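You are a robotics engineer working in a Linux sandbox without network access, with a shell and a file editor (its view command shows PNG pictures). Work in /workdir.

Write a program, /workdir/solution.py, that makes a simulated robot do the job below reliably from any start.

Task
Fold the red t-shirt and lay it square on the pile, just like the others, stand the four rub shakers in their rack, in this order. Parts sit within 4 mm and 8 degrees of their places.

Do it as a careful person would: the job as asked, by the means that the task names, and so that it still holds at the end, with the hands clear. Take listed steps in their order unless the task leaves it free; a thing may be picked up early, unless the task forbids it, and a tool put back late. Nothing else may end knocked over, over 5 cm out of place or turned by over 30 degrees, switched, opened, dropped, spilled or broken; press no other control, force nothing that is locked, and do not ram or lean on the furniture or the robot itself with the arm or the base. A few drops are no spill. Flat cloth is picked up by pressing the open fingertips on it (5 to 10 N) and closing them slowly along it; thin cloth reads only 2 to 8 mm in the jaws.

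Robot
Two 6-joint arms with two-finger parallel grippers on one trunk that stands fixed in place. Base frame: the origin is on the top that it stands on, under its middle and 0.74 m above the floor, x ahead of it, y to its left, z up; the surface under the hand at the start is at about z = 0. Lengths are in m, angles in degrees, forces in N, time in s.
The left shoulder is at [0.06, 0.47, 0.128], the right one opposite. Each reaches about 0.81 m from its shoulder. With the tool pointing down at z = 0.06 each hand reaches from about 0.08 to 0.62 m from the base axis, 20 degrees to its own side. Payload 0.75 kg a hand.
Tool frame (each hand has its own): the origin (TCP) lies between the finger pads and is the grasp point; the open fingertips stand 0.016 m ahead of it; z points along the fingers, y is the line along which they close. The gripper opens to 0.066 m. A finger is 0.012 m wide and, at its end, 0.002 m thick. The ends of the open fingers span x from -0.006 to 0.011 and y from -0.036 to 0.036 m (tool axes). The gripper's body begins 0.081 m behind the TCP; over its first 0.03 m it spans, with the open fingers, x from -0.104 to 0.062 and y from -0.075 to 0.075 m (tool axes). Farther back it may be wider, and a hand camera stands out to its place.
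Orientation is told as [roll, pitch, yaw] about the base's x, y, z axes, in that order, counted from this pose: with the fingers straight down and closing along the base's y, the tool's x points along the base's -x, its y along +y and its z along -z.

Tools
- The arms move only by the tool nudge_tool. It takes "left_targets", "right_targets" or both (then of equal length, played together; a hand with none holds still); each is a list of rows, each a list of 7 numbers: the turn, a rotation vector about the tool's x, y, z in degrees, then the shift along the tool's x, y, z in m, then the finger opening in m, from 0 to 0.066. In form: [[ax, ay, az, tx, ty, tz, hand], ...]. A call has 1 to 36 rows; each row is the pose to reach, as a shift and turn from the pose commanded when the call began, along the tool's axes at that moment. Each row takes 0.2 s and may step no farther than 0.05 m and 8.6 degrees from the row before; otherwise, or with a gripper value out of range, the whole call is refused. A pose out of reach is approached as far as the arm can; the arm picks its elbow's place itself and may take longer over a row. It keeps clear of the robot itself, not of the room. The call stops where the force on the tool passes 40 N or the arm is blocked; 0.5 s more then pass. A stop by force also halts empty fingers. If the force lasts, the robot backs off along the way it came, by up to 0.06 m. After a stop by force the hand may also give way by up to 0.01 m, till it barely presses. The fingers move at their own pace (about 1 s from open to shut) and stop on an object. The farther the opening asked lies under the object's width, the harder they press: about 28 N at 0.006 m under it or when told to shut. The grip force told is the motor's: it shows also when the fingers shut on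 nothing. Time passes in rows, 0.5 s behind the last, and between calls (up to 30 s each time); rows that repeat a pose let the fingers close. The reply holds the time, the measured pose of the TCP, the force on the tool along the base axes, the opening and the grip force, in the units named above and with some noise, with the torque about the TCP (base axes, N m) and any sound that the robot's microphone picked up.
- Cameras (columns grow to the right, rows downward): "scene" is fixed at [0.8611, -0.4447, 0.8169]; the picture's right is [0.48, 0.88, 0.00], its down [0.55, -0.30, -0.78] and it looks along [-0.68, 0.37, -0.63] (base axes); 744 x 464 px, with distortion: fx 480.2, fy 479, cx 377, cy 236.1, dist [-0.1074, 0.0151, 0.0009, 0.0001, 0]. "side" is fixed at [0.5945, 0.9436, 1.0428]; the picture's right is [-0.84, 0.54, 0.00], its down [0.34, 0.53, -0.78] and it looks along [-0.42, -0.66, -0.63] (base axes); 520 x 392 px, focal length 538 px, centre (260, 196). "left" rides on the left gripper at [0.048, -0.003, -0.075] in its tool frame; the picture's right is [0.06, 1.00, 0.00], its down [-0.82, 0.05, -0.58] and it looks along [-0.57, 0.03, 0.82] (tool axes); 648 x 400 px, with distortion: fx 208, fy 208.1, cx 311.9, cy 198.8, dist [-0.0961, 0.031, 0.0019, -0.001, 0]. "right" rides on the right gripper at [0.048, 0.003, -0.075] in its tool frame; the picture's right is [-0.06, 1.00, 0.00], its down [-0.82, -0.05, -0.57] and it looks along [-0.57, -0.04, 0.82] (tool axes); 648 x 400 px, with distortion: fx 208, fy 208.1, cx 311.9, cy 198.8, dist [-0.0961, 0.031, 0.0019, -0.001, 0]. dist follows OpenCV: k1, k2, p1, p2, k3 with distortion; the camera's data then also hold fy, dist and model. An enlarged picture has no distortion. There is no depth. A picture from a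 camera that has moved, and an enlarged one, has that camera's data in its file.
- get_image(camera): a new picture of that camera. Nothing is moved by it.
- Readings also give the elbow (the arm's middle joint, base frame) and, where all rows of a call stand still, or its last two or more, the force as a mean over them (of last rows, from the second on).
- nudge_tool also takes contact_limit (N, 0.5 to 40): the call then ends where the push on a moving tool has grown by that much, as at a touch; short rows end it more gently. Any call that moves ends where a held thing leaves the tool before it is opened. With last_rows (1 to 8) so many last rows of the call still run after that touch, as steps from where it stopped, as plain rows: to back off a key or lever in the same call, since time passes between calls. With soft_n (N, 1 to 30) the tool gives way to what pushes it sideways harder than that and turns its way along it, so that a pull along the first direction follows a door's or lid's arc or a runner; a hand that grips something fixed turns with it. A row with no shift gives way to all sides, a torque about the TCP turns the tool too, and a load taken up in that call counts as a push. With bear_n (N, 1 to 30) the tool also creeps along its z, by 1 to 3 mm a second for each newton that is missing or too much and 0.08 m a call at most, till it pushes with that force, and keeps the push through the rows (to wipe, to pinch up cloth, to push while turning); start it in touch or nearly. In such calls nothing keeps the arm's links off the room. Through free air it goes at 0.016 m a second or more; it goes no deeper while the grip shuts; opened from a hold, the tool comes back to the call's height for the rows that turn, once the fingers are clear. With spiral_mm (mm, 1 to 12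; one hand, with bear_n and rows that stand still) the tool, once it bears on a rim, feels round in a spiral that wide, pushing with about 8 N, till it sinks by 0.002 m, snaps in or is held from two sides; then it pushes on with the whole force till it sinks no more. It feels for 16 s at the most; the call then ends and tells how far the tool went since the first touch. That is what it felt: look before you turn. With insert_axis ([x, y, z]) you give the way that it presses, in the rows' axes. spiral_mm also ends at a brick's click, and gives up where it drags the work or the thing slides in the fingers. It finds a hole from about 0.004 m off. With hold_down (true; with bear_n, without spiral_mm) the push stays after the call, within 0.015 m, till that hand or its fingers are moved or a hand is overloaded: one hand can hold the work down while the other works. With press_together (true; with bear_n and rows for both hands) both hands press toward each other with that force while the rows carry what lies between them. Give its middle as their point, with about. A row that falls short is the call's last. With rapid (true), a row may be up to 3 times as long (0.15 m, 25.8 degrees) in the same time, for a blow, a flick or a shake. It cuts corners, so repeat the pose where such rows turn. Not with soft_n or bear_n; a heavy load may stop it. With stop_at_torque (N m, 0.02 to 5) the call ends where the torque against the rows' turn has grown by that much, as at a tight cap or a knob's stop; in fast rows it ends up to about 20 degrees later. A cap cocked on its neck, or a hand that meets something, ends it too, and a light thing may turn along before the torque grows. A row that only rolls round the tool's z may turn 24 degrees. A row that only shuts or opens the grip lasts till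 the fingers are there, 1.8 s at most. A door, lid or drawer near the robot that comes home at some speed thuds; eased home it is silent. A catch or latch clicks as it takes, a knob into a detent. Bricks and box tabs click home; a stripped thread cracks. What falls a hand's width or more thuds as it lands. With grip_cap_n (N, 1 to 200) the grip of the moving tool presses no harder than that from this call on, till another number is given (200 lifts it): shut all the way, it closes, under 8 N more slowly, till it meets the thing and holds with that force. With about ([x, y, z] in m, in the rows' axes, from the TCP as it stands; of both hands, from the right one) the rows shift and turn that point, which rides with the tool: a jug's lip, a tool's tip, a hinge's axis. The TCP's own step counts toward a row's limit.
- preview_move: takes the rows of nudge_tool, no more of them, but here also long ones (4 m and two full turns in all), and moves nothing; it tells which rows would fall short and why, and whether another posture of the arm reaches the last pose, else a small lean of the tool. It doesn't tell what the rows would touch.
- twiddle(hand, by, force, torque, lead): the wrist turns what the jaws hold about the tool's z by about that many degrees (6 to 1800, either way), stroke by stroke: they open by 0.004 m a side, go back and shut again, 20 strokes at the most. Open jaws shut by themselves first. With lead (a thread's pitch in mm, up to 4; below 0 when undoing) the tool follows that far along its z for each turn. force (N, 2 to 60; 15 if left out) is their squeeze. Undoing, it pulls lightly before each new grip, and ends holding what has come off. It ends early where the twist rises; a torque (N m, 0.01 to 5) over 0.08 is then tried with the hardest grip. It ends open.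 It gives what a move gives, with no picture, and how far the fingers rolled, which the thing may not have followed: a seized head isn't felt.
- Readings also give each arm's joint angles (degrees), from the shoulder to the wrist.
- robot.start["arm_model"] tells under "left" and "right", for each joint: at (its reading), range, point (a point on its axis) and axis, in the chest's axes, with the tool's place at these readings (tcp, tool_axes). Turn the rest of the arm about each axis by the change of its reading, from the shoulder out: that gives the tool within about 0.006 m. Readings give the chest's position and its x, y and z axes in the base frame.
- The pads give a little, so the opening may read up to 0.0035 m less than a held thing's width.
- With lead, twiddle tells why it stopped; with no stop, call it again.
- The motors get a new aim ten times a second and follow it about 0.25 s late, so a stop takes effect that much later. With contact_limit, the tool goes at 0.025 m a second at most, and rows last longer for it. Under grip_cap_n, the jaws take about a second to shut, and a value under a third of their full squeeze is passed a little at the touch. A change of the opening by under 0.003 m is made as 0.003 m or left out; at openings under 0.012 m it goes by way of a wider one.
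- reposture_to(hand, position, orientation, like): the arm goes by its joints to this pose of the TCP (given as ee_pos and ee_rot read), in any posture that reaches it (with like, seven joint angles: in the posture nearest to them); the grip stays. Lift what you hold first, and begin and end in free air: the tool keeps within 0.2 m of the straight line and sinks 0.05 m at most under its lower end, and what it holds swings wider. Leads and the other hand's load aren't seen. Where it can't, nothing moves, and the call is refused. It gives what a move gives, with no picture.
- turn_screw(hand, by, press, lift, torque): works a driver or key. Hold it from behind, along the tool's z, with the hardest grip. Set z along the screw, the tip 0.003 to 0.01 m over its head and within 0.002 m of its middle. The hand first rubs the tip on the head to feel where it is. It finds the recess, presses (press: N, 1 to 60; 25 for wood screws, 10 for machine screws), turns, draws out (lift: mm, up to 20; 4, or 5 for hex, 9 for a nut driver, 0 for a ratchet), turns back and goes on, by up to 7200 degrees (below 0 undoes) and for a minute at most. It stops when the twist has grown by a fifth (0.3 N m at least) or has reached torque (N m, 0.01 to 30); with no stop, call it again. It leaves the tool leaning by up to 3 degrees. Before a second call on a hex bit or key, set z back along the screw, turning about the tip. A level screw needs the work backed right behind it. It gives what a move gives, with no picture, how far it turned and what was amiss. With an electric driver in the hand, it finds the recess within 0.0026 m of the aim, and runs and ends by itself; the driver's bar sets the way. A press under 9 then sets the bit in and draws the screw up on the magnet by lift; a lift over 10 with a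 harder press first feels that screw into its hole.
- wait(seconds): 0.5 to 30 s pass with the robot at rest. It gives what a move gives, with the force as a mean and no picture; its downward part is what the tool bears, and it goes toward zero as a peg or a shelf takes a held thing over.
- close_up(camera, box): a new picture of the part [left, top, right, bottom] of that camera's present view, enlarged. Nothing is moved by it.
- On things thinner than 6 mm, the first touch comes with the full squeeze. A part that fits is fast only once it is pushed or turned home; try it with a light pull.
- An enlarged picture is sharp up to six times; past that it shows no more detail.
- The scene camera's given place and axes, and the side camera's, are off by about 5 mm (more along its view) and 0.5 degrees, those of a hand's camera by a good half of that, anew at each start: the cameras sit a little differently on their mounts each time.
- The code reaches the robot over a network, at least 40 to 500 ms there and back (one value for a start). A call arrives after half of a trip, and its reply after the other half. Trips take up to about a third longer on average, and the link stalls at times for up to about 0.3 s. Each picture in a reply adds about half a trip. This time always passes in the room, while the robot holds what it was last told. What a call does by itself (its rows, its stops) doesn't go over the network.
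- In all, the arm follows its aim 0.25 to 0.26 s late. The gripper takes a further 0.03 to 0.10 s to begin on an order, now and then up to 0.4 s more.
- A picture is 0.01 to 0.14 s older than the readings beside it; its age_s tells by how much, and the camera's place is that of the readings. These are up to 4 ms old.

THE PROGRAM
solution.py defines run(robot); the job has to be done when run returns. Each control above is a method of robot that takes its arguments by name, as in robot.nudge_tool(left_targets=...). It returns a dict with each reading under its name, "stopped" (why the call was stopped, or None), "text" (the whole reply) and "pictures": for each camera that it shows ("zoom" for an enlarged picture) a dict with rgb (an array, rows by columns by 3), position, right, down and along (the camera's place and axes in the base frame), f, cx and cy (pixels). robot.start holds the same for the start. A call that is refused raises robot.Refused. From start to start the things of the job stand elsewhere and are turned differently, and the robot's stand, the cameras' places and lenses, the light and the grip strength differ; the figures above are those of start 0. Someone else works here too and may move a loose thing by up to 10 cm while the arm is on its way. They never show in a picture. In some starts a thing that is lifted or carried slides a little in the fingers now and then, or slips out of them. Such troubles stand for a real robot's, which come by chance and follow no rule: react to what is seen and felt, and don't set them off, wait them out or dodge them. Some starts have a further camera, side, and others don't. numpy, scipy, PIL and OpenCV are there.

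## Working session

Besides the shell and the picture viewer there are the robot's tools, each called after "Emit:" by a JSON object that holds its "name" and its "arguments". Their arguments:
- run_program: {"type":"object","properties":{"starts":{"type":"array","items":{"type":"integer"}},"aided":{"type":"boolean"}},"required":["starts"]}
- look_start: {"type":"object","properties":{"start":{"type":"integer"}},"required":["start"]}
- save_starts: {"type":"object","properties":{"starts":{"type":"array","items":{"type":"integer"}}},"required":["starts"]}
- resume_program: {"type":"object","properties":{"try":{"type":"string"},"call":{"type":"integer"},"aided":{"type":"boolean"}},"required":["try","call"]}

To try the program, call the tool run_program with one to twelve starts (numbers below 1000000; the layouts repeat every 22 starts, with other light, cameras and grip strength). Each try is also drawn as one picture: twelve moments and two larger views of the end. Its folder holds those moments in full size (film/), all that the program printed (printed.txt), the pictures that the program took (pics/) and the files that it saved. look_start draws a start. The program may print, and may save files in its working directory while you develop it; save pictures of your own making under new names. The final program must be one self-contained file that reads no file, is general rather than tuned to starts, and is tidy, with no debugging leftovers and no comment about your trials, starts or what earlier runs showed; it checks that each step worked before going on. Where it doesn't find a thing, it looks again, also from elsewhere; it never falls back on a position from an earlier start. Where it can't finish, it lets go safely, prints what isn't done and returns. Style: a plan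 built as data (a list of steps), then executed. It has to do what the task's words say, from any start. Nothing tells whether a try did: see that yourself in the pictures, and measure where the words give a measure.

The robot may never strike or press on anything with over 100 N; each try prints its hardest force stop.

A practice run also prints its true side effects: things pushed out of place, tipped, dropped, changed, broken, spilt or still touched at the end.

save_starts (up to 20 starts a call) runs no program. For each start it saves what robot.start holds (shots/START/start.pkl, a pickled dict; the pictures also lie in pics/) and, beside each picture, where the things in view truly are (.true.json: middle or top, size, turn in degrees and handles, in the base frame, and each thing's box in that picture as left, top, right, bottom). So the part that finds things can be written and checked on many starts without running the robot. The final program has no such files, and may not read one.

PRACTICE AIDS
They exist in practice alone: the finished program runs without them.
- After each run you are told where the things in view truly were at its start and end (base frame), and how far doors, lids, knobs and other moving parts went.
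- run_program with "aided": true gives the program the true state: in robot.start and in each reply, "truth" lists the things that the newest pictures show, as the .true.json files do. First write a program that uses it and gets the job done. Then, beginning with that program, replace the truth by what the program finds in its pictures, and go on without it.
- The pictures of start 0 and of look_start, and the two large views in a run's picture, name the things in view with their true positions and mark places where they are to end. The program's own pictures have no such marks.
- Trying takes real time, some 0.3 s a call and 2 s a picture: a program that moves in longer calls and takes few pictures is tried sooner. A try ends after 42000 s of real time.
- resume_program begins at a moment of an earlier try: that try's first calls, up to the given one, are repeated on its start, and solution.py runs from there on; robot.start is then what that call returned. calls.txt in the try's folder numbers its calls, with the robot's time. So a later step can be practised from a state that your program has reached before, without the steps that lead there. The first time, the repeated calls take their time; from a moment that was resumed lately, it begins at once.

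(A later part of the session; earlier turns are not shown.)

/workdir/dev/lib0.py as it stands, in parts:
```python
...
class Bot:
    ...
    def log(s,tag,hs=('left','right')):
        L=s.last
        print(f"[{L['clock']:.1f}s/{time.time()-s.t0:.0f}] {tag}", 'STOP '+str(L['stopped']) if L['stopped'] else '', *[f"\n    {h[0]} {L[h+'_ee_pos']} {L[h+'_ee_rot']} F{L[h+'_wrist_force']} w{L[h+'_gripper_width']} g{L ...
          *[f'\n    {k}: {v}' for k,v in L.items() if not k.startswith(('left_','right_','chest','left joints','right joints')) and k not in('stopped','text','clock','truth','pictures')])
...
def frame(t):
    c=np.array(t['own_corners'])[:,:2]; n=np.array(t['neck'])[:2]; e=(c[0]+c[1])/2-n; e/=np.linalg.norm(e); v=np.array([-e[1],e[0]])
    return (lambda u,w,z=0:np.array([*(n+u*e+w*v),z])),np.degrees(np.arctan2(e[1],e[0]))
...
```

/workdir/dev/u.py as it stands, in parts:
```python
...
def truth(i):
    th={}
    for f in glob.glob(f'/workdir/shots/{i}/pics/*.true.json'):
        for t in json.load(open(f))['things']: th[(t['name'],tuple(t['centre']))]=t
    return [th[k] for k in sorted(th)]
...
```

View /tmp/a.png

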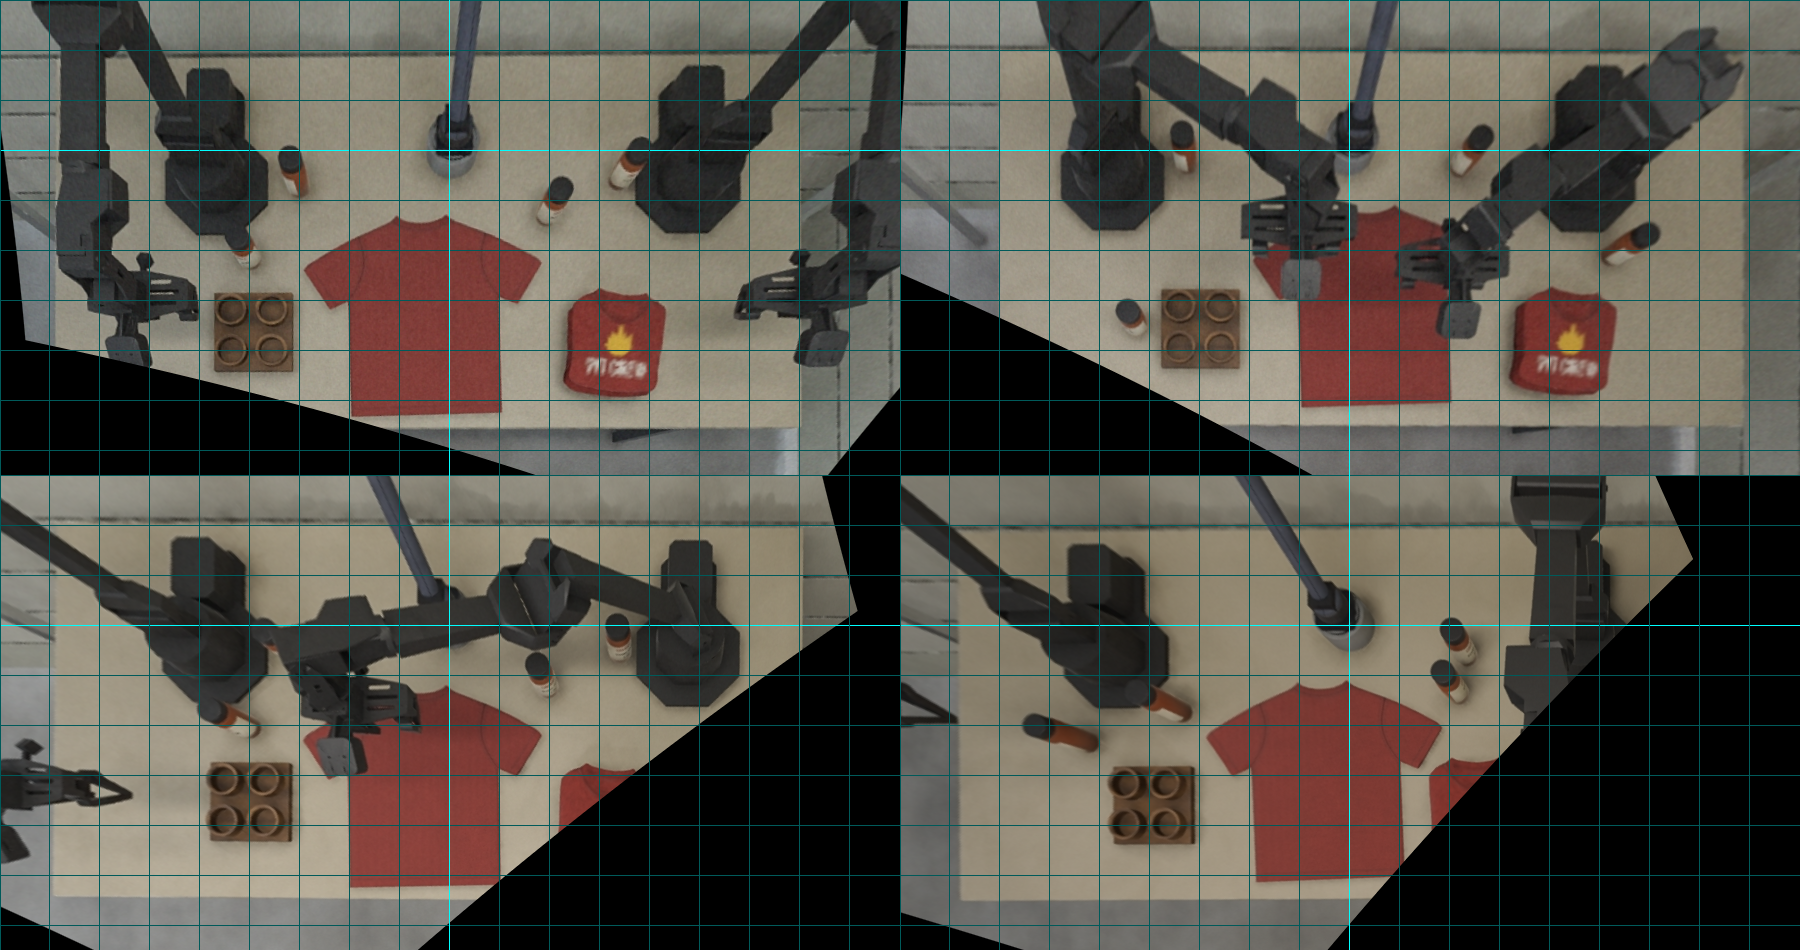

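```bash
cd /workdir/dev; cat > a_geom.py <<'E'
"""Fold the t-shirt onto the pile, then stand the four rub shakers in their rack.

Lengths are in metres and angles in degrees, except joint angles, which are in
radians. A pose is a 4x4 matrix in the base frame. A "true" pose is a reading
corrected by the arm's error model, which is fitted from pictures at the outset.
"""
from dataclasses import dataclass

import cv2
import numpy as np
from scipy.spatial.transform import Rotation

X, Y, Z = np.eye(3)
HANDS = ("left", "right")
FINGERS_DOWN = np.diag([-1.0, 1.0, -1.0])
FINGERTIP = 0.016          # the fingertips stand this far ahead of the TCP
WIDE_OPEN = 0.066
TRAVEL_HEIGHT = 0.17       # an empty hand clears everything on the table


class Trouble(Exception):
    """A step cannot be finished."""


# ---------------------------------------------------------------- geometry

def unit(vector):
    return np.asarray(vector, float) / (np.linalg.norm(vector) + 1e-12)


def turn(axis, degrees):
    return Rotation.from_rotvec(np.asarray(axis, float) * np.radians(degrees)).as_matrix()


def turn_between(first, second):
    """Rotation vector, in the first pose's axes, that leads to the second pose."""
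    return Rotation.from_matrix(first[:3, :3].T @ second[:3, :3]).as_rotvec(degrees=True)


def heading(degrees):
    return turn(Z, degrees) @ X


def bearing(vector):
    return float(np.degrees(np.arctan2(vector[1], vector[0])))


def wrap(degrees):
    return (degrees + 180.0) % 360.0 - 180.0


def at_height(point, height):
    return np.array([point[0], point[1], height])


def pose(position, rotation):
    matrix = np.eye(4)
    matrix[:3, :3], matrix[:3, 3] = rotation, position
    return matrix


def shifted(matrix, shift):
    return pose(matrix[:3, 3] + shift, matrix[:3, :3])


def blend(first, second, share):
    rotation = first[:3, :3] @ turn(turn_between(first, second), share)
    return pose(first[:3, 3] + share * (second[:3, 3] - first[:3, 3]), rotation)


def pointing_down(yaw, lean=0.0, toward=0.0):
    """Tool rotation with the fingers leaning from straight down toward a bearing."""
    return turn(heading(toward - 90.0), lean) @ turn(Z, yaw) @ FINGERS_DOWN


def tip_pose(tip, rotation):
    return pose(tip - FINGERTIP * rotation[:, 2], rotation)


def tip_of(matrix):
    return matrix[:3, 3] + FINGERTIP * matrix[:3, 2]


@dataclass
class Frame:
    """A place and direction on the table: u runs along the bearing, v to its left."""
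    origin: np.ndarray
    yaw: float

    def point(self, u, v, z=0.0):
        return at_height(self.origin, z) + turn(Z, self.yaw) @ [u, v, 0.0]

    def local(self, points):
        return (np.asarray(points)[..., :2] - self.origin[:2]) @ turn(Z, self.yaw)[:2, :2]

    def world(self, points, z=0.0):
        flat = np.asarray(points) @ turn(Z, self.yaw)[:2, :2].T + self.origin[:2]
        return np.concatenate([flat, np.full(flat.shape[:-1] + (1,), z)], -1)


E
cat > b_arm.py <<'E'
# ---------------------------------------------------------------- one arm

class Arm:
    """Kinematics of one arm, with its sag, its friction and the error of its readings.

    The joints are: swing about the vertical, dip of the upper arm, bend of the
    elbow, roll of the forearm, pitch of the wrist and spin of the tool.
    """

    AXES = (Z, Y, Y, X, Y, X)
    TOOL = np.array([[0.0, 0.0, 1.0], [0.0, 1.0, 0.0], [-1.0, 0.0, 0.0]])
    LOWEST = np.radians([-150, -175, 22, -100, 12, -168])
    HIGHEST = np.radians([150, -11, 162, 100, 120, 168])
    SAG = np.radians([0, 0.085, 0.16, 0.9, 0.3, 0])           # per N m of gravity
    FRICTION = np.radians([0.3, 0.45, 0.5, 0.15, 0.2, 0.3])
    # Spread of: joint offsets, flex under gravity, camera shift, camera turn.
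    ERROR_SPREAD = np.r_[np.radians([1.5, 1.5, 1.5, 3.5, 2.5, 2.5, 0.1, 0.15, 0.6, 0.5]),
                         [0.0022] * 3, np.radians([0.25] * 3)]

    def __init__(self, model, chest):
        points = np.array(model["point"])
        self.shoulder = points[1] + chest
        self.upper = np.linalg.norm(points[3] - points[1])
        self.fore = np.linalg.norm(points[5] - points[3])
        self.hand = np.linalg.norm(np.array(model["tcp"]) - points[5])
        self.error = np.zeros(len(self.ERROR_SPREAD))
        self.read = None             # last reading of the TCP
        self.sent = None             # pose that the motors were last told, in readings' terms
        self.aim = None              # true pose that the arm was last sent to
        self.lag = np.zeros(6)       # side of its friction band that each joint is on
        self.grip = WIDE_OPEN

    def chain(self, joints):
        """Point and axis of each joint, and the pose of the TCP."""
        place, rotation, points, axes = self.shoulder, np.eye(3), [], []
        for axis, angle, link in zip(self.AXES, joints, (0, self.upper, self.fore, 0, 0, self.hand)):
            points.append(place)
            axes.append(rotation @ axis)
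            rotation = rotation @ cv2.Rodrigues(axis * angle)[0]
            place = place + link * rotation[:, 0]
        return np.array(points), np.array(axes), pose(place, rotation @ self.TOOL)

    def joints(self, target):
        """Joint angles, elbow up, for a pose; the arm is stretched if it is too far."""
        wrist = target[:3, 3] - self.hand * target[:3, 2] - self.shoulder
        span = np.linalg.norm(wrist)
        cosine = (span ** 2 - self.upper ** 2 - self.fore ** 2) / (2 * self.upper * self.fore)
        bend = np.arccos(np.clip(cosine, -1, 1))
        swing = np.arctan2(wrist[1], wrist[0])
        dip = -np.arcsin(wrist[2] / span) - np.arctan2(self.fore * np.sin(bend),
                                                        self.upper + self.fore * np.cos(bend))
        forearm = turn(Z, np.degrees(swing)) @ turn(Y, np.degrees(dip + bend))
        rest = forearm.T @ target[:3, :3] @ self.TOOL.T
        return np.array([swing, dip, bend, np.arctan2(rest[1, 0], -rest[2, 0]),
                         np.arccos(np.clip(rest[0, 0], -1, 1)), np.arctan2(rest[0, 1], rest[0, 2])])

    def gravity(self, joints):
        """Rough torque of the arm's weight about each joint."""
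        points, axes, tool = self.chain(joints)
        weights = ((7.8, (points[1] + points[2]) / 2, 1), (6.9, (points[2] + points[4]) / 2, 2),
                   (2.0, points[4], 4), (6.9, (tool @ [-0.015, 0, -0.11, 1])[:3], 5))
        torque = np.zeros(6)
        for weight, centre, last in weights:
            lever = centre - points[:last + 1]
            torque[:last + 1] += weight * (lever[:, 0] * axes[:last + 1, 1] - lever[:, 1] * axes[:last + 1, 0])
        return torque

    def misreading(self, joints, error=None):
        error = self.error if error is None else error
        return error[:6] + np.r_[0, error[6:10], 0] * self.gravity(joints)

    def true_pose(self, read=None, error=None):
        joints = self.joints(self.read if read is None else read)
        return self.chain(joints + self.misreading(joints, error))[2]

    def true_camera(self, read, told, error=None):
        """True pose of the hand camera, given the TCP's reading and the camera's told pose."""
        error = self.error if error is None else error
        mount = np.linalg.inv(read) @ told
        mount = pose(mount[:3, 3] + error[10:13], cv2.Rodrigues(error[13:])[0] @ mount[:3, :3])
        return self.true_pose(read, error) @ mount

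    def motor_joints(self, target):
        """Joint angles that the motors must be told to bring the TCP to a true pose."""
        joints = self.joints(target)
        return joints - self.misreading(joints) - self.SAG * self.gravity(joints)

    def reaches(self, target):
        true, told = self.joints(target), self.motor_joints(target)
        return bool(true[2] > self.LOWEST[2] and (told > self.LOWEST).all() and (told < self.HIGHEST).all())

    def outward(self, point):
        return bearing(point - self.shoulder)

    def distance(self, point):
        return float(np.linalg.norm((point - self.shoulder)[:2]))

    def upright(self, tip, rotation):
        """Fingertip pose, leaning outward no more than it takes to be within reach."""
        for lean in np.arange(0.0, 50.0, 1.0):
            target = tip_pose(tip, turn(heading(self.outward(tip) - 90.0), lean) @ rotation)
            if self.reaches(target):
                return target
        raise Trouble(f"the place {np.round(tip, 2)} is out of reach")


# ---------------------------------------------------------------- the robot

class Rig:
    """The robot's controls, in true base-frame poses."""

    ROWS_PER_CALL = 36
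    ROW_TURN = 7.0

    def __init__(self, robot):
        self.robot = robot
        start = robot.start
        self.arms = {hand: Arm(start["arm_model"][hand], np.array(start["chest position"]))
                     for hand in HANDS}
        self.fixed_cameras = [name for name in start["pictures"] if name not in HANDS]
        self.note(start)
        for arm in self.arms.values():
            arm.aim = arm.true_pose()
            arm.sent = arm.chain(arm.motor_joints(arm.aim))[2]

    def note(self, reply):
        self.reply = reply
        for hand, arm in self.arms.items():
            rotation = Rotation.from_euler("xyz", reply[hand + "_ee_rot"], degrees=True).as_matrix()
            arm.read = pose(reply[hand + "_ee_pos"], rotation @ FINGERS_DOWN)

    def opening(self, hand):
        return self.reply[hand + "_gripper_width"]

    def where(self, hand):
        return self.arms[hand].true_pose()

    def look(self, camera):
        picture = self.robot.get_image(camera=camera)["pictures"][camera]
        return View(picture, self.arms.get(camera))

    def wait(self, seconds):
        self.note(self.robot.wait(seconds=seconds))

    def play(self, rows, **options):
        """Play rows of (true pose, opening) for each hand; False if the robot stopped early."""
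        orders = {hand: self._orders(self.arms[hand], rows[hand]) for hand in rows}
        total = len(next(iter(rows.values())))
        done = 0
        while done < total:
            count = min(self._rows_that_fit(self.arms[hand], orders[hand][done:]) for hand in rows)
            targets = {hand + "_targets": [self._row(self.arms[hand], *order)
                                           for order in orders[hand][done:done + count]] for hand in rows}
            self.note(self.robot.nudge_tool(**targets, **options))
            done += count
            fell_short = any("out of reach" in key for key in self.reply)
            for hand in rows:
                arm = self.arms[hand]
                (arm.sent, arm.grip), arm.aim = orders[hand][done - 1], rows[hand][done - 1][0]
                if self.reply["stopped"] or fell_short:
                    self.resume_from_reading(hand)
            if self.reply["stopped"] or fell_short:
                return False
        return True

    @staticmethod
    def _orders(arm, rows):
        """Motor poses for rows of true poses, each joint led by its friction."""
        orders, before = [], arm.motor_joints(arm.aim)
        for target, grip in rows:
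            joints = arm.motor_joints(target)
            arm.lag = np.clip(arm.lag + (joints - before) / np.radians(0.15), -1, 1)
            orders.append((arm.chain(joints + arm.lag * arm.FRICTION)[2], grip))
            before = joints
        return orders

    def _rows_that_fit(self, arm, orders):
        for count, (target, _) in enumerate(orders[:self.ROWS_PER_CALL]):
            if np.linalg.norm(turn_between(arm.sent, target)) > 160:
                return count
        return min(len(orders), self.ROWS_PER_CALL)

    @staticmethod
    def _row(arm, target, grip):
        shift = arm.sent[:3, :3].T @ (target[:3, 3] - arm.sent[:3, 3])
        return [*turn_between(arm.sent, target).tolist(), *shift.tolist(), float(grip)]

    def resume_from_reading(self, hand):
        """Take the arm's reading as its aim, after the robot has changed the aim by itself."""
        arm = self.arms[hand]
        arm.aim = arm.true_pose()
        arm.sent = arm.chain(arm.motor_joints(arm.aim) + arm.lag * arm.FRICTION)[2]
E
cat > fr.py <<'E'
exec(open('a_geom.py').read()); exec(open('b_arm.py').read())
import pickle
np.set_printoptions(precision=2,suppress=True,linewidth=200)
out=pickle.load(open('fit.pkl','rb'))
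for name,o in out.items():
  for h in HANDS:
    a=Arm(o['model'][h],np.array([0,0,.128])); prev=pose([.33,.42*(1 if h=='left' else -1),.25],FINGERS_DOWN); D=[];S=[];T=[]; lag=np.zeros(6)
    up=lambda T:pose(at_height(T[:3,3],max(T[2,3],.16)),T[:3,:3])
    for e in [e for e in o['L'] if e['h']==h]:
        C=pose(*e['cmd']); path=[prev,up(prev),up(C),C]; qs=np.array([a.joints(blend(p,n,f)) for p,n in zip(path,path[1:]) for f in np.linspace(0,1,12)]); prev=C
        for d in np.diff(np.unwrap(qs,axis=0),axis=0): lag=np.clip(lag+d/np.radians(.4),-1,1)
        rd=pose(e['read'][h+'_ee_pos'],Rotation.from_euler('xyz',e['read'][h+'_ee_rot'],degrees=True).as_matrix()@FINGERS_DOWN); q=a.joints(rd)
        assert np.allclose(a.chain(q)[2],rd,atol=1e-6)
        D.append(np.degrees(q-qs[-1])); S.append(lag); T.append(a.gravity(q))
    D,S,T=map(np.array,(D,S,T)); f=[];r=[];m=[]
    for j in range(6):
        A=np.c_[np.ones(len(D)),-S[:,j]]; y=D[:,j]-np.degrees(a.SAG[j])*T[:,j]; k=np.linalg.lstsq(A,y)[0]; f.append(k[1]); m.append(k[0]); r.append((y-A@k).std())
    print(name,h[0],np.array(f),np.array(r),np.array(m))
print(np.degrees(q),e['read'][h+'_joint angles'])
E
python3 fr.py
```

```text
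006_start13 l [0.24 0.41 0.23 0.   0.04 0.31] [0.22 0.3  0.23 0.21 0.19 0.28] [ 0.24  0.22 -0.38 -0.22  0.25  0.7 ]
006_start13 r [0.21 0.49 0.56 0.23 0.17 0.29] [0.32 0.24 0.31 0.21 0.2  0.33] [-0.15  0.07 -0.23  0.14  0.27 -0.71]
006_start14 l [0.13 0.63 0.42 0.07 0.02 0.35] [0.21 0.25 0.41 0.2  0.26 0.22] [ 0.19 -0.19 -0.18 -0.02  0.48  0.71]
006_start14 r [0.28 0.41 0.44 0.08 0.09 0.39] [0.19 0.27 0.4  0.12 0.31 0.22] [-0.21  0.65 -0.37 -0.03  0.04  0.07]
006_start2 l [0.25 0.53 0.44 0.12 0.05 0.31] [0.25 0.26 0.39 0.14 0.24 0.22] [ 0.04  0.3   0.21 -0.02 -0.15  0.1 ]
006_start2 r [0.28 0.34 0.58 0.09 0.18 0.21] [0.23 0.26 0.29 0.16 0.27 0.32] [-0.09  0.28  0.23  0.14 -0.28 -0.14]
006_start21 l [0.22 0.4  0.5  0.11 0.15 0.28] [0.13 0.18 0.23 0.16 0.18 0.18] [-0.02  0.21  0.39 -0.05 -0.2   0.15]
006_start21 r [0.24 0.34 0.49 0.14 0.07 0.32] [0.11 0.14 0.17 0.12 0.18 0.15] [-0.06  0.37  0.07  0.03 -0.16 -0.09]
006_start24 l [0.26 0.49 0.56 0.09 0.13 0.2 ] [0.1  0.15 0.18 0.14 0.17 0.15] [ 0.13  0.33  0.17 -0.06 -0.14  0.3 ]
006_start24 r [0.3  0.36 0.57 0.14 0.06 0.23] [0.11 0.22 0.19 0.12 0.2  0.23] [ 0.06  0.21  0.47  0.04 -0.49  0.06]
006_start29 l [0.17 0.59 0.42 0.13 0.19 0.32] [0.2  0.27 0.45 0.23 0.31 0.31] [ 0.13  0.13 -0.61 -0.11  0.63  0.71]
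006_start29 r [0.28 0.29 0.44 0.06 0.05 0.35] [0.13 0.2  0.25 0.13 0.22 0.21] [-0.14  0.38 -0.06 -0.08 -0.1  -0.1 ]
006_start4 l [ 0.08  0.22  0.3   0.02 -0.03  0.2 ] [0.21 0.27 0.41 0.16 0.3  0.28] [ 0.03  0.03  0.05 -0.09 -0.01  0.35]
006_start4 r [0.27 0.43 0.76 0.08 0.21 0.3 ] [0.21 0.26 0.37 0.15 0.4  0.28] [ 0.16 -0.01  0.69 -0.04 -0.23 -0.16]
006_start7 l [0.23 0.48 0.58 0.18 0.09 0.28] [0.13 0.25 0.38 0.17 0.22 0.21] [ 0.13  0.41  0.19  0.08 -0.24  0.15]
006_start7 r [0.26 0.33 0.44 0.1  0.1  0.36] [0.12 0.19 0.16 0.14 0.19 0.19] [-0.19  0.35 -0.07 -0.01 -0.13 -0.21]
[ 53.76 -73.39 106.62  -6.48  56.71  61.33] [53.8, 5.4, 0.0, 117.9, -6.5, 56.7, 61.3]
```

```bash
cd /workdir/dev; sed -i 's/FRICTION = np.radians(\[0.3, 0.45, 0.5, 0.15, 0.2, 0.3\])/FRICTION = np.radians([0.23, 0.42, 0.48, 0.1, 0.1, 0.3])/' b_arm.py
python3 - <<'E'
s=open('b_arm.py').read()
s=s.replace('''        self.read = None             # last reading of the TCP
''','''        self.mount = None            # told pose of the hand camera in the tool's frame
        self.read = None             # last reading of the TCP
''')
a=s.index('    def true_camera'); b=s.index('    def motor_joints')
s=s[:a]+'''    def true_camera(self, told, error=None):
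        """True pose of the hand camera, given the pose that came with its picture."""
        error = self.error if error is None else error
        mount = pose(self.mount[:3, 3] + error[10:13], cv2.Rodrigues(error[13:])[0] @ self.mount[:3, :3])
        return self.true_pose(told @ np.linalg.inv(self.mount), error) @ mount

'''+s[b:]
s=s.replace('''        for arm in self.arms.values():
            arm.aim = arm.true_pose()
            arm.sent = arm.chain(arm.motor_joints(arm.aim))[2]
''','''        for hand, arm in self.arms.items():
            arm.mount = np.linalg.inv(arm.read) @ View(start["pictures"][hand]).told
            self.resume_from_reading(hand)
''')
s+='''
    def rows(self, start, waypoints, step):
        """Rows for each hand along straight lines through waypoints of (pose, opening)."""
        rows = {hand: [] for hand in waypoints}
        before = dict(start)
        for leg in zip(*waypoints.values()):
            after = dict(zip(waypoints, leg))
            count = max(max(np.linalg.norm(after[hand][0][:3, 3] - before[hand][0][:3, 3]) / step,
                            np.linalg.norm(turn_between(before[hand][0], after[hand][0])) / self.ROW_TURN, 1)
                        for hand in rows)
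            for share in np.linspace(0, 1, int(np.ceil(count)) + 1)[1:]:
                for hand in rows:
                    (first, was), (second, grip) = before[hand], after[hand]
                    rows[hand].append((blend(first, second, share), was + share * (grip - was)))
            before = after
        return rows

    def follow(self, paths, step=0.03, grip=None, **options):
        """Move hands together along straight lines through their lists of poses."""
        for hand in paths:
            self.resume_from_reading(hand)
        start = {hand: (self.arms[hand].aim, self.arms[hand].grip) for hand in paths}
        waypoints = {hand: [(target, self.arms[hand].grip if grip is None else grip) for target in path]
                     for hand, path in paths.items()}
        return self.play(self.rows(start, waypoints, step), **options)

    def set_grip(self, hands, openings, **options):
        """Keep the hands still while their fingers go through a list of openings."""
        return self.play({hand: [(self.arms[hand].aim, grip) for grip in openings] for hand in hands}, **options)

    def settle(self, targets, tolerance=0.002, tries=3):
        """Correct what friction has left between the hands and their target poses."""
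        for _ in range(tries):
            off = {hand: [target] for hand, target in targets.items()
                   if np.linalg.norm(self.where(hand)[:3, 3] - target[:3, 3]) > tolerance
                   or np.linalg.norm(turn_between(self.where(hand), target)) > 1.2}
            if not off:
                return
            self.follow(off, step=0.01)

    def travel(self, targets, height=TRAVEL_HEIGHT, grip=None):
        """Rise to a clear height, swing over by the joints and come down to the target poses."""
        paths = {}
        for hand, target in targets.items():
            arm = self.arms[hand]
            first, last = (self._raised(arm, end, height) for end in (arm.true_pose(), target))
            over = np.linspace(arm.joints(first), arm.joints(last), 25)
            paths[hand] = [arm.true_pose()] + [arm.chain(joints)[2] for joints in over] + [target]
        paths = {hand: self._even_steps(path) for hand, path in paths.items()}
        longest = max(map(len, paths.values()))
        paths = {hand: path + path[-1:] * (longest - len(path)) for hand, path in paths.items()}
        if not self.follow(paths, step=0.04, grip=grip):
            raise Trouble(f"a move was cut short: {self.reply['stopped'] or 'out of reach'}")

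    @staticmethod
    def _raised(arm, start, height):
        tip = tip_of(start)
        return start if tip[2] >= height else arm.upright(at_height(tip, height), start[:3, :3])

    def _even_steps(self, path):
        """The same path, in as few poses as the limits of a row allow."""
        effort = np.cumsum([0] + [max(np.linalg.norm(b[:3, 3] - a[:3, 3]) / 0.036,
                                      np.linalg.norm(turn_between(a, b)) / (self.ROW_TURN - 0.3), 1e-6)
                                  for a, b in zip(path, path[1:])])
        marks = np.interp(np.linspace(0, effort[-1], int(effort[-1]) + 2)[1:], effort, np.arange(len(path)))
        legs = np.minimum(marks.astype(int), len(path) - 2)
        return [blend(path[leg], path[leg + 1], mark - leg) for leg, mark in zip(legs, marks)]


'''
open('b_arm.py','w').write(s)
E
cat > c_view.py <<'E'
# ---------------------------------------------------------------- pictures

class View:
    """One picture with its camera, and its colours measured against the table's."""

    def __init__(self, picture, arm=None):
        self.arm = arm
        self.rgb = np.asarray(picture["rgb"])
        axes = np.array([picture["right"], picture["down"], picture["along"]], float).T
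        self.told = pose(picture["position"], Rotation.from_matrix(axes).as_matrix())
        self.focal = np.array([picture["f"], picture.get("fy") or picture["f"]], float)
        self.centre = np.array([picture["cx"], picture["cy"]], float) - 0.5
        self.lens = np.array(picture.get("dist") if picture.get("dist") is not None else np.zeros(5), float)
        self.pose = arm.true_camera(self.told) if arm else self.told
        self.colour = cv2.GaussianBlur(self.rgb.astype(np.float32), (0, 0), 0.8) + 2
        relative = np.log(self.colour / self._table_colour())
        self.light = relative[..., 1]
        self.redness = relative[..., 0] - relative[..., 1]
        self.blueness = relative[..., 2] - relative[..., 1]

    def _table_colour(self):
        """The commonest bright, pale colour where the camera looks at the table's plane."""
        grid = np.stack(np.meshgrid(np.arange(-0.1, 0.5, 0.008), np.arange(-0.7, 0.7, 0.008), [0.0]), -1)
        seen = self.sample(self.colour, grid[:, :, 0]).reshape(-1, 3)
        seen = seen[np.isfinite(seen[:, 0])]
        for pixels in (seen, self.colour.reshape(-1, 3)[::17]):
            pale = pixels[(pixels[:, 0] < 1.28 * pixels[:, 1]) & (pixels[:, 1] > 75)]
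            if len(pale) > 30:
                return np.median(pale[pale[:, 1] >= np.percentile(pale[:, 1], 35)], 0)
        return np.array([165.0, 153.0, 132.0], np.float32)

    def project(self, points):
        """Pixels of base-frame points; far off the picture for points out of sight."""
        local = (np.asarray(points) - self.pose[:3, 3]) @ self.pose[:3, :3]
        x, y = np.moveaxis(local[..., :2] / np.maximum(local[..., 2:], 1e-4), -1, 0)
        k1, k2, p1, p2, k3 = self.lens
        square = np.minimum(x * x + y * y, 5.0)
        radial = 1 + square * (k1 + square * (k2 + square * k3))
        bent = np.stack([x * radial + 2 * p1 * x * y + p2 * (square + 2 * x * x),
                         y * radial + 2 * p2 * x * y + p1 * (square + 2 * y * y)], -1)
        return np.where((square < 5.0)[..., None], bent * self.focal + self.centre, -1e3)

    def rays(self, pixels):
        """Directions, in the camera's axes and of depth 1, through pixels."""
        bent = (np.asarray(pixels, float) - self.centre) / self.focal
        k1, k2, p1, p2, k3 = self.lens
        x, y = bent.T
        for _ in range(12):
            square = x * x + y * y
            radial = 1 + square * (k1 + square * (k2 + square * k3))
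            x, y = ((bent[:, 0] - 2 * p1 * x * y - p2 * (square + 2 * x * x)) / radial,
                    (bent[:, 1] - 2 * p2 * x * y - p1 * (square + 2 * y * y)) / radial)
        return np.stack([x, y, np.ones(len(x))], -1)

    def on_plane(self, rays, height):
        """Where rays meet a level plane, and at what depth."""
        directions = rays @ self.pose[:3, :3].T
        depth = (height - self.pose[2, 3]) / np.minimum(directions[:, 2], -0.02)
        return self.pose[:3, 3] + directions * depth[:, None], depth

    def sample(self, image, points):
        """Values of an image at a two-dimensional array of points; NaN out of sight."""
        pixels = self.project(points).astype(np.float32)
        return cv2.remap(image.astype(np.float32), pixels[..., 0], pixels[..., 1], cv2.INTER_LINEAR,
                         borderMode=cv2.BORDER_CONSTANT, borderValue=(np.nan,) * 4)

    def red(self):
        return (self.redness > 0.33) & (self.blueness > -0.13) & (self.colour[..., 0] > 35)

    def table(self):
        return (abs(self.redness) < 0.14) & (self.blueness > -0.15) & (self.light > -0.55)

    def outline(self, inside, contrast):
        """Sub-pixel points where a coloured region borders on the table; contrast is high within it."""
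        inside = cv2.morphologyEx(inside.astype(np.uint8), cv2.MORPH_OPEN, np.ones((3, 3)))
        contours = [c[::2, 0] for c in cv2.findContours(inside, cv2.RETR_LIST, cv2.CHAIN_APPROX_NONE)[0]
                    if len(c) > 40]
        if not contours:
            return np.zeros((0, 2))
        points = np.vstack(contours)
        slope = np.gradient(cv2.GaussianBlur(inside.astype(np.float32), (0, 0), 1.5))
        normals = -np.stack([slope[axis][points[:, 1], points[:, 0]] for axis in (1, 0)], -1)
        normals /= np.linalg.norm(normals, axis=1, keepdims=True) + 1e-9
        across = (points[:, None] + np.arange(-4, 4.1, 0.5)[:, None] * normals[:, None]).astype(np.float32)
        profile, within, beyond = (cv2.remap(image.astype(np.float32), across[..., 0], across[..., 1], cv2.INTER_LINEAR)
                                   for image in (contrast, inside, self.table()))
        drop = profile[:, :1] - profile[:, -1:]
        edge = 0.5 * np.clip((profile - profile[:, -1:]) / np.maximum(drop, 1e-3), 0, 1).sum(1) - 4.25
        good = (within[:, 0] > 0.9) & (beyond[:, -1] > 0.9) & (drop[:, 0] > 8)
        return (points + edge[:, None] * normals)[good]


E
cat > d_cal.py <<'E'
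# ---------------------------------------------------------------- the flat shirt, and calibration on it

# Half of the garment's pattern: u runs from the back of the neck to the hem, v across.
HALF_PATTERN = np.array([
    (-0.0015, 0.0), (-0.0025, 0.0147), (-0.0047, 0.0263), (-0.0083, 0.0377), (-0.0142, 0.0464),
    (-0.0149, 0.0513), (-0.0049, 0.0619), (0.0204, 0.1221), (0.0315, 0.1486), (0.0527, 0.189),
    (0.0842, 0.2408), (0.1695, 0.1868), (0.152, 0.1505), (0.3861, 0.1497)])
PATTERN = np.vstack([HALF_PATTERN, (HALF_PATTERN * [1, -1])[:0:-1]])
CLOTH_HEIGHT = 0.003


def to_outline(points, corners):
    """Signed distance of points from a polygon (positive outside), and its normals there."""
    sides = np.roll(corners, -1, 0) - corners
    normals = np.stack([-sides[:, 1], sides[:, 0]], -1) / np.linalg.norm(sides, axis=1, keepdims=True)
    offsets = points[:, None] - corners
    offsets = offsets - np.clip((offsets * sides).sum(2) / (sides ** 2).sum(1), 0, 1)[..., None] * sides
    outward = (offsets * normals).sum(2)
    nearest = (np.linalg.norm(offsets, axis=2) - 1e-6 * abs(outward)).argmin(1)
    each = np.arange(len(points))
    return np.linalg.norm(offsets[each, nearest], axis=1) * np.sign(outward[each, nearest]), normals[nearest]


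def spot_shirt(views):
    """Rough frame of the flat shirt, by laying its pattern over what is red on the table; or None."""
    cell = 0.008
    xs, ys = np.arange(-0.1, 0.7, cell), np.arange(-0.7, 0.7, cell)
    grid = np.stack(np.meshgrid(xs, ys, [CLOTH_HEIGHT], indexing="ij"), -1)[:, :, 0]
    votes = sum(np.nan_to_num(view.sample(1.0 * view.red() - view.table(), grid)) * (0.4 if view.arm else 1.0)
                for view in views)
    votes = np.clip(votes, -1, 1).astype(np.float32)
    span = np.arange(-40, 41) * cell
    around = np.stack(np.meshgrid(span, span, indexing="ij"), -1)
    middle = np.array([0.19, 0.0])
    best = (0.0, None)
    for yaw in np.arange(-45.0, 46.0, 3.0):
        distance = to_outline(Frame(np.zeros(3), yaw).local(around).reshape(-1, 2) + middle, PATTERN)[0]
        stencil = np.where(distance < 0, 1.0, np.where(distance < 0.05, -1.0, 0.0)).reshape(around.shape[:2])
        match = cv2.filter2D(votes, -1, stencil.astype(np.float32), borderType=cv2.BORDER_CONSTANT)
        row, column = np.unravel_index(match.argmax(), match.shape)
        if match[row, column] / abs(stencil).sum() > best[0]:
            origin = np.array([xs[row], ys[column], 0.0]) - middle[0] * heading(yaw)
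            best = (match[row, column] / abs(stencil).sum(), Frame(origin, yaw))
    return best[1] if best[0] > 0.3 else None


def cloth_rays(view):
    """Rays through the points where red cloth borders on the table."""
    return view.rays(view.outline(view.red(), view.colour[..., 0] - view.colour[..., 1]))


def outline_misfit(view, rays, shirt):
    """Pixel distances of rays from the shirt's pattern, with their slopes in the camera's
    shift and turn and in the shirt's shift and turn."""
    points, depth = view.on_plane(rays, CLOTH_HEIGHT)
    distance, normals = to_outline(shirt.local(points), PATTERN)
    normals = normals @ turn(Z, shirt.yaw)[:2, :2].T
    sight = points - view.pose[:3, 3]
    planes = np.c_[normals, -(sight[:, :2] * normals).sum(1) / sight[:, 2]]
    scale = view.focal[0] / depth / np.linalg.norm((planes @ view.pose[:3, :3])[:, :2], axis=1)
    lever = points - shirt.origin
    by_shirt = -np.c_[normals, lever[:, 0] * normals[:, 1] - lever[:, 1] * normals[:, 0]]
    misfit = (distance - 0.0012 * abs(planes[:, 2])) * scale + 0.6
    return misfit, np.c_[planes, np.cross(sight, planes)] * scale[:, None], by_shirt * scale[:, None]


def camera_slopes(view):
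    """How a hand camera shifts and turns with each term of its arm's error."""
    slopes = []
    for nudge in np.eye(len(view.arm.error)) * 1e-4:
        moved = view.arm.true_camera(view.told, view.arm.error + nudge)
        spin = Rotation.from_matrix(moved[:3, :3] @ view.pose[:3, :3].T).as_rotvec()
        slopes.append(np.r_[moved[:3, 3] - view.pose[:3, 3], spin] / 1e-4)
    return np.array(slopes).T


def calibrate(arms, views, shirt):
    """Fit both arms' errors and the shirt's frame to the shirt's outline in hand-camera views.

    Returns the frame and, for each arm, the share of outline points that fit.
    """
    size = len(Arm.ERROR_SPREAD)
    prior = np.diag(1 / np.r_[np.tile(Arm.ERROR_SPREAD, len(arms)), 0.05, 0.05, 0.2] ** 2)
    wobble = np.diag(1 / np.r_[[0.0006] * 3, [np.radians(0.12)] * 3] ** 2)
    sightings = []
    for view in views:
        rays = cloth_rays(view)
        points, depth = view.on_plane(rays, CLOTH_HEIGHT)
        near = (to_outline(shirt.local(points), PATTERN)[0] < 0.03 + 0.15 * depth) & (depth < 0.75)
        sightings.append((view, rays[near], arms.index(view.arm), camera_slopes(view)))
    for reach in (25, 18, 12, 9, 6, 4, 3, 2, 1.5, 1, 1, 1):
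        normal = prior.copy()
        pull = prior @ np.r_[np.concatenate([arm.error for arm in arms]), 0, 0, 0]
        fitting = [[] for _ in arms]
        for view, rays, index, slopes in sightings:
            misfit, by_camera, by_shirt = outline_misfit(view, rays, shirt)
            fitting[index].extend(abs(misfit) < 2.5)
            jacobian = np.zeros((len(rays), len(prior)))
            jacobian[:, index * size:(index + 1) * size], jacobian[:, -3:] = by_camera @ slopes, by_shirt
            weight = 0.1 / reach ** 2 / (1 + (misfit / reach) ** 2) ** 2
            # Each view may be off by a little play of its own, which is eliminated here.
            coupling = jacobian.T @ (by_camera * weight[:, None])
            own = coupling @ np.linalg.inv(by_camera.T @ (by_camera * weight[:, None]) + wobble)
            normal += jacobian.T @ (jacobian * weight[:, None]) - own @ coupling.T
            pull += jacobian.T @ (weight * misfit) - own @ by_camera.T @ (weight * misfit)
        change = -np.linalg.solve(normal, pull)
        for index, arm in enumerate(arms):
            arm.error = arm.error + change[index * size:(index + 1) * size]
        shirt = Frame(shirt.origin + [change[-3], change[-2], 0], shirt.yaw + np.degrees(change[-1]))
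        for view in views:
            view.pose = view.arm.true_camera(view.told)
    return shirt, [float(np.mean(fits)) if len(fits) > 200 else 0.0 for fits in fitting]


E
cat > L.py <<'E'
import os
for _f in os.environ.get('M','a_geom b_arm c_view d_cal').split(): exec(compile(open(f'/workdir/dev/{_f}.py').read(),_f,'exec'))
import pickle,glob,json,sys,time
from u import start,truth,loadpic
np.set_printoptions(precision=2,suppress=True,linewidth=200)
def tframe(t):
    C=np.array(t['own_corners'])[:,:2]; n=np.array(t['neck'])[:2]; src=np.array([[.385,.1505],[.385,-.1505],[.079,-.23],[.079,.23],[0,0]]); dst=np.vstack([C,n])
    a=src-src.mean(0); b=dst-dst.mean(0); th=np.arctan2((a[:,0]*b[:,1]-a[:,1]*b[:,0]).sum(),(a*b).sum()); M=np.array([[np.cos(th),np.sin(th)],[-np.sin(th),np.cos(th)]])
    return Frame(np.r_[dst.mean(0)-src.mean(0)@M,0],np.degrees(th))
class Fake:
    def __init__(s,i): s.start=start(i)
E
cat > t5.py <<'E'
from L import *
for i in range(0,40,1):
    s=start(i); t=[t for t in truth(i) if t['name']=='red t-shirt'][0]; T=tframe(t); r=Rig(Fake(i))
    f=spot_shirt([View(s['pictures'][c],r.arms.get(c)) for c in ('scene','left','right')]); print(i,None if f is None else (np.round((f.origin-T.origin)[:2]*1000),round(f.yaw-T.yaw)),end='; ')
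print()
for fn in sorted(glob.glob('/workdir/runs/006*/cal.pkl')):
    d=pickle.load(open(fn,'rb')); i=int(fn.split('start')[1].split('/')[0]); T=tframe(d['shirt']); res=[]
    for idx in (range(22),(0,5,7,8,10,12,13),(1,2,3,4,6,9,11)):
        r=Rig(Fake(i)); arms=list(r.arms.values()); t0=time.time()
        V=[View(e['cam'],r.arms[e['h']]) for k,e in enumerate(d['data']) if k%22 in idx]
        f,q=calibrate(arms,V,Frame(T.origin+[.01,-.01,0],T.yaw+2)); dt=time.time()-t0
        P=np.array([r.arms[h].true_pose(pose([x,sg*y,z],FINGERS_DOWN)) for h,sg in(('left',1),('right',-1)) for x,y,z in((.22,.17,.02),(.45,.1,.02),(.38,.36,.1),(.06,.3,.08))]); res.append(P)
        print(i,(f.origin-T.origin)[:2]*1000,round(f.yaw-T.yaw,2),np.round(q,2),'dp',np.linalg.norm((P-res[0])[:,:2,3],axis=1).round(4)*1000,'dz',((P-res[0])[::4,2,3]*1000).round(1),'dR',round(max(np.linalg.norm(turn_between(a,b)) for a,b in zip(P,res[0])),2),round(dt,1))
E
python3 t5.py
```

```text
0 (array([9., 5.]), -2); 1 (array([14., 15.]), -2); 2 (array([1., 3.]), 1); 3 (array([10., -4.]), 1); 4 (array([-13.,  11.]), -2); 5 (array([-1.,  0.]), 2); 6 (array([-15.,  -7.]), -2); 7 (array([3., 8.]), -2); 8 (array([ 1., 15.]), -2); 9 (array([-13.,  12.]), 0); 10 (array([-23.,  19.]), 1); 11 (array([-1.,  8.]), -1); 12 (array([16.,  1.]), 0); 13 (array([ 1., -1.]), 1); 14 (array([9., 4.]), -2); 15 (array([ 1., -1.]), 1); 16 (array([ -7., -14.]), 1); 17 (array([-1., 11.]), -1); 18 (array([-2.,  3.]), -2); 19 (array([-5., -6.]), -1); 20 (array([-5.,  2.]), 1); 21 (array([ 3., -7.]), 1); 22 (array([ -7., -14.]), 1); 23 (array([-2., -3.]), 1); 24 (array([ 9., -5.]), 1); 25 (array([  2., -12.]), 1); 26 (array([11.,  3.]), -2); 27 (array([15., 10.]), -1); 28 (array([1., 1.]), -2); 29 (array([-5.,  8.]), -2); 30 (array([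 1., -3.]), 1); 31 (array([-5., -4.]), 0); 32 (array([1., 2.]), 1); 33 (array([-9., -7.]), -1); 34 (array([-8., -7.]), 0); 35 (array([-7., -1.]), 1); 36 (array([-23.,   4.]), -2); 37 (array([33.,  7.]), 1); 38 (array([-15.,  -5.]), 1); 39 (array([ 7., 11.]), -1); 
13 [-0.44  0.37] 0.43 [0.86 0.97] dp [0. 0. 0. 0. 0. 0. 0. 0.] dz [0. 0.] dR 0.0 2.6
13 [-1.06  0.52] 0.51 [0.83 0.98] dp [2.1 1.6 1.7 1.8 0.3 0.2 0.4 0.4] dz [-1.5  0.3] dR 0.32 0.8
13 [-0.01  2.73] 0.51 [0.77 0.94] dp [3.  2.5 2.8 2.6 1.7 1.3 1.7 1.6] dz [-0.6 -0.4] dR 0.2 0.6
14 [ 0.47 -0.8 ] 0.57 [0.95 0.96] dp [0. 0. 0. 0. 0. 0. 0. 0.] dz [0. 0.] dR 0.0 1.8
14 [ 0.91 -0.52] 0.55 [0.92 0.97] dp [0.5 0.7 0.7 0.4 1.  1.1 0.6 0.5] dz [1.1 1.3] dR 0.28 0.5
14 [ 0.86 -0.44] 0.42 [0.93 0.95] dp [1.  1.4 1.2 0.8 0.5 0.7 0.8 0.5] dz [1.6 1. ] dR 0.43 0.6
2 [-6.25 -2.02] -0.12 [0.99 0.98] dp [0. 0. 0. 0. 0. 0. 0. 0.] dz [0. 0.] dR 0.0 2.1
2 [-4.41 -1.5 ] -0.16 [1. 1.] dp [1.2 1.8 1.2 0.7 1.7 2.4 1.5 1. ] dz [-0.   1.4] dR 0.3 0.7
2 [-5.12 -1.48] -0.18 [1.   0.99] dp [0.9 1.2 1.  0.8 0.7 1.1 0.6 0.2] dz [0.3 0.9] dR 0.36 0.7
21 [ 7.31 -0.51] 0.79 [0.95 0.95] dp [0. 0. 0. 0. 0. 0. 0. 0.] dz [0. 0.] dR 0.0 1.8
21 [ 7.25 -1.04] 0.82 [0.95 0.96] dp [0.2 0.3 0.2 0.  0.9 1.1 1.  0.7] dz [0.5 0.2] dR 0.26 0.5
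21 [ 7.19 -0.52] 0.71 [0.98 0.93] dp [0.7 0.5 0.6 0.6 1.1 0.9 1.2 1.1] dz [0.1 0.3] dR 0.26 0.6
24 [-6.18 -3.27] -0.12 [0.98 0.99] dp [0. 0. 0. 0. 0. 0. 0. 0.] dz [0. 0.] dR 0.0 1.8
24 [-5.54 -2.44] -0.16 [0.99 1.  ] dp [0.6 0.7 0.6 0.5 0.6 1.  0.5 0.2] dz [-0.4  0.3] dR 0.28 0.5
24 [-5.27 -2.41] -0.12 [1. 1.] dp [1.2 0.8 0.7 0.8 0.7 0.7 0.6 0.6] dz [-1.4 -0.1] dR 0.2 0.5
29 [0.34 2.31] -0.44 [0.98 0.97] dp [0. 0. 0. 0. 0. 0. 0. 0.] dz [0. 0.] dR 0.0 1.7
29 [1.38 2.88] -0.59 [0.99 0.99] dp [0.6 0.9 0.7 0.5 0.9 0.7 0.6 0.7] dz [-0.1  0.2] dR 0.32 0.5
29 [-0.52  2.8 ] -0.73 [1.   0.97] dp [0.3 0.3 0.2 0.1 0.4 0.5 0.6 0.5] dz [0.1 0. ] dR 0.43 0.6
4 [5.57 2.34] 0.64 [0.95 0.97] dp [0. 0. 0. 0. 0. 0. 0. 0.] dz [0. 0.] dR 0.0 1.7
4 [6.38 2.94] 0.55 [0.96 0.97] dp [1.8 2.3 1.5 0.9 0.7 0.5 0.6 0.6] dz [1.4 0.5] dR 0.21 0.6
4 [6.  2.5] 0.76 [0.91 0.97] dp [1.6 1.7 1.1 0.7 0.5 0.5 0.4 0.4] dz [2.3 0.1] dR 0.28 0.6
7 [0.27 2.87] -0.44 [0.98 0.98] dp [0. 0. 0. 0. 0. 0. 0. 0.] dz [0. 0.] dR 0.0 1.9
7 [1.65 2.73] -0.5 [0.99 0.98] dp [0.9 0.8 0.9 0.9 0.8 1.2 0.8 0.5] dz [-0.4 -0.5] dR 0.29 0.6
7 [-0.9   4.67] -0.76 [1.   0.97] dp [0.5 0.9 0.6 0.4 1.6 2.4 1.7 1.1] dz [-0.1 -0.6] dR 0.42 0.6
```

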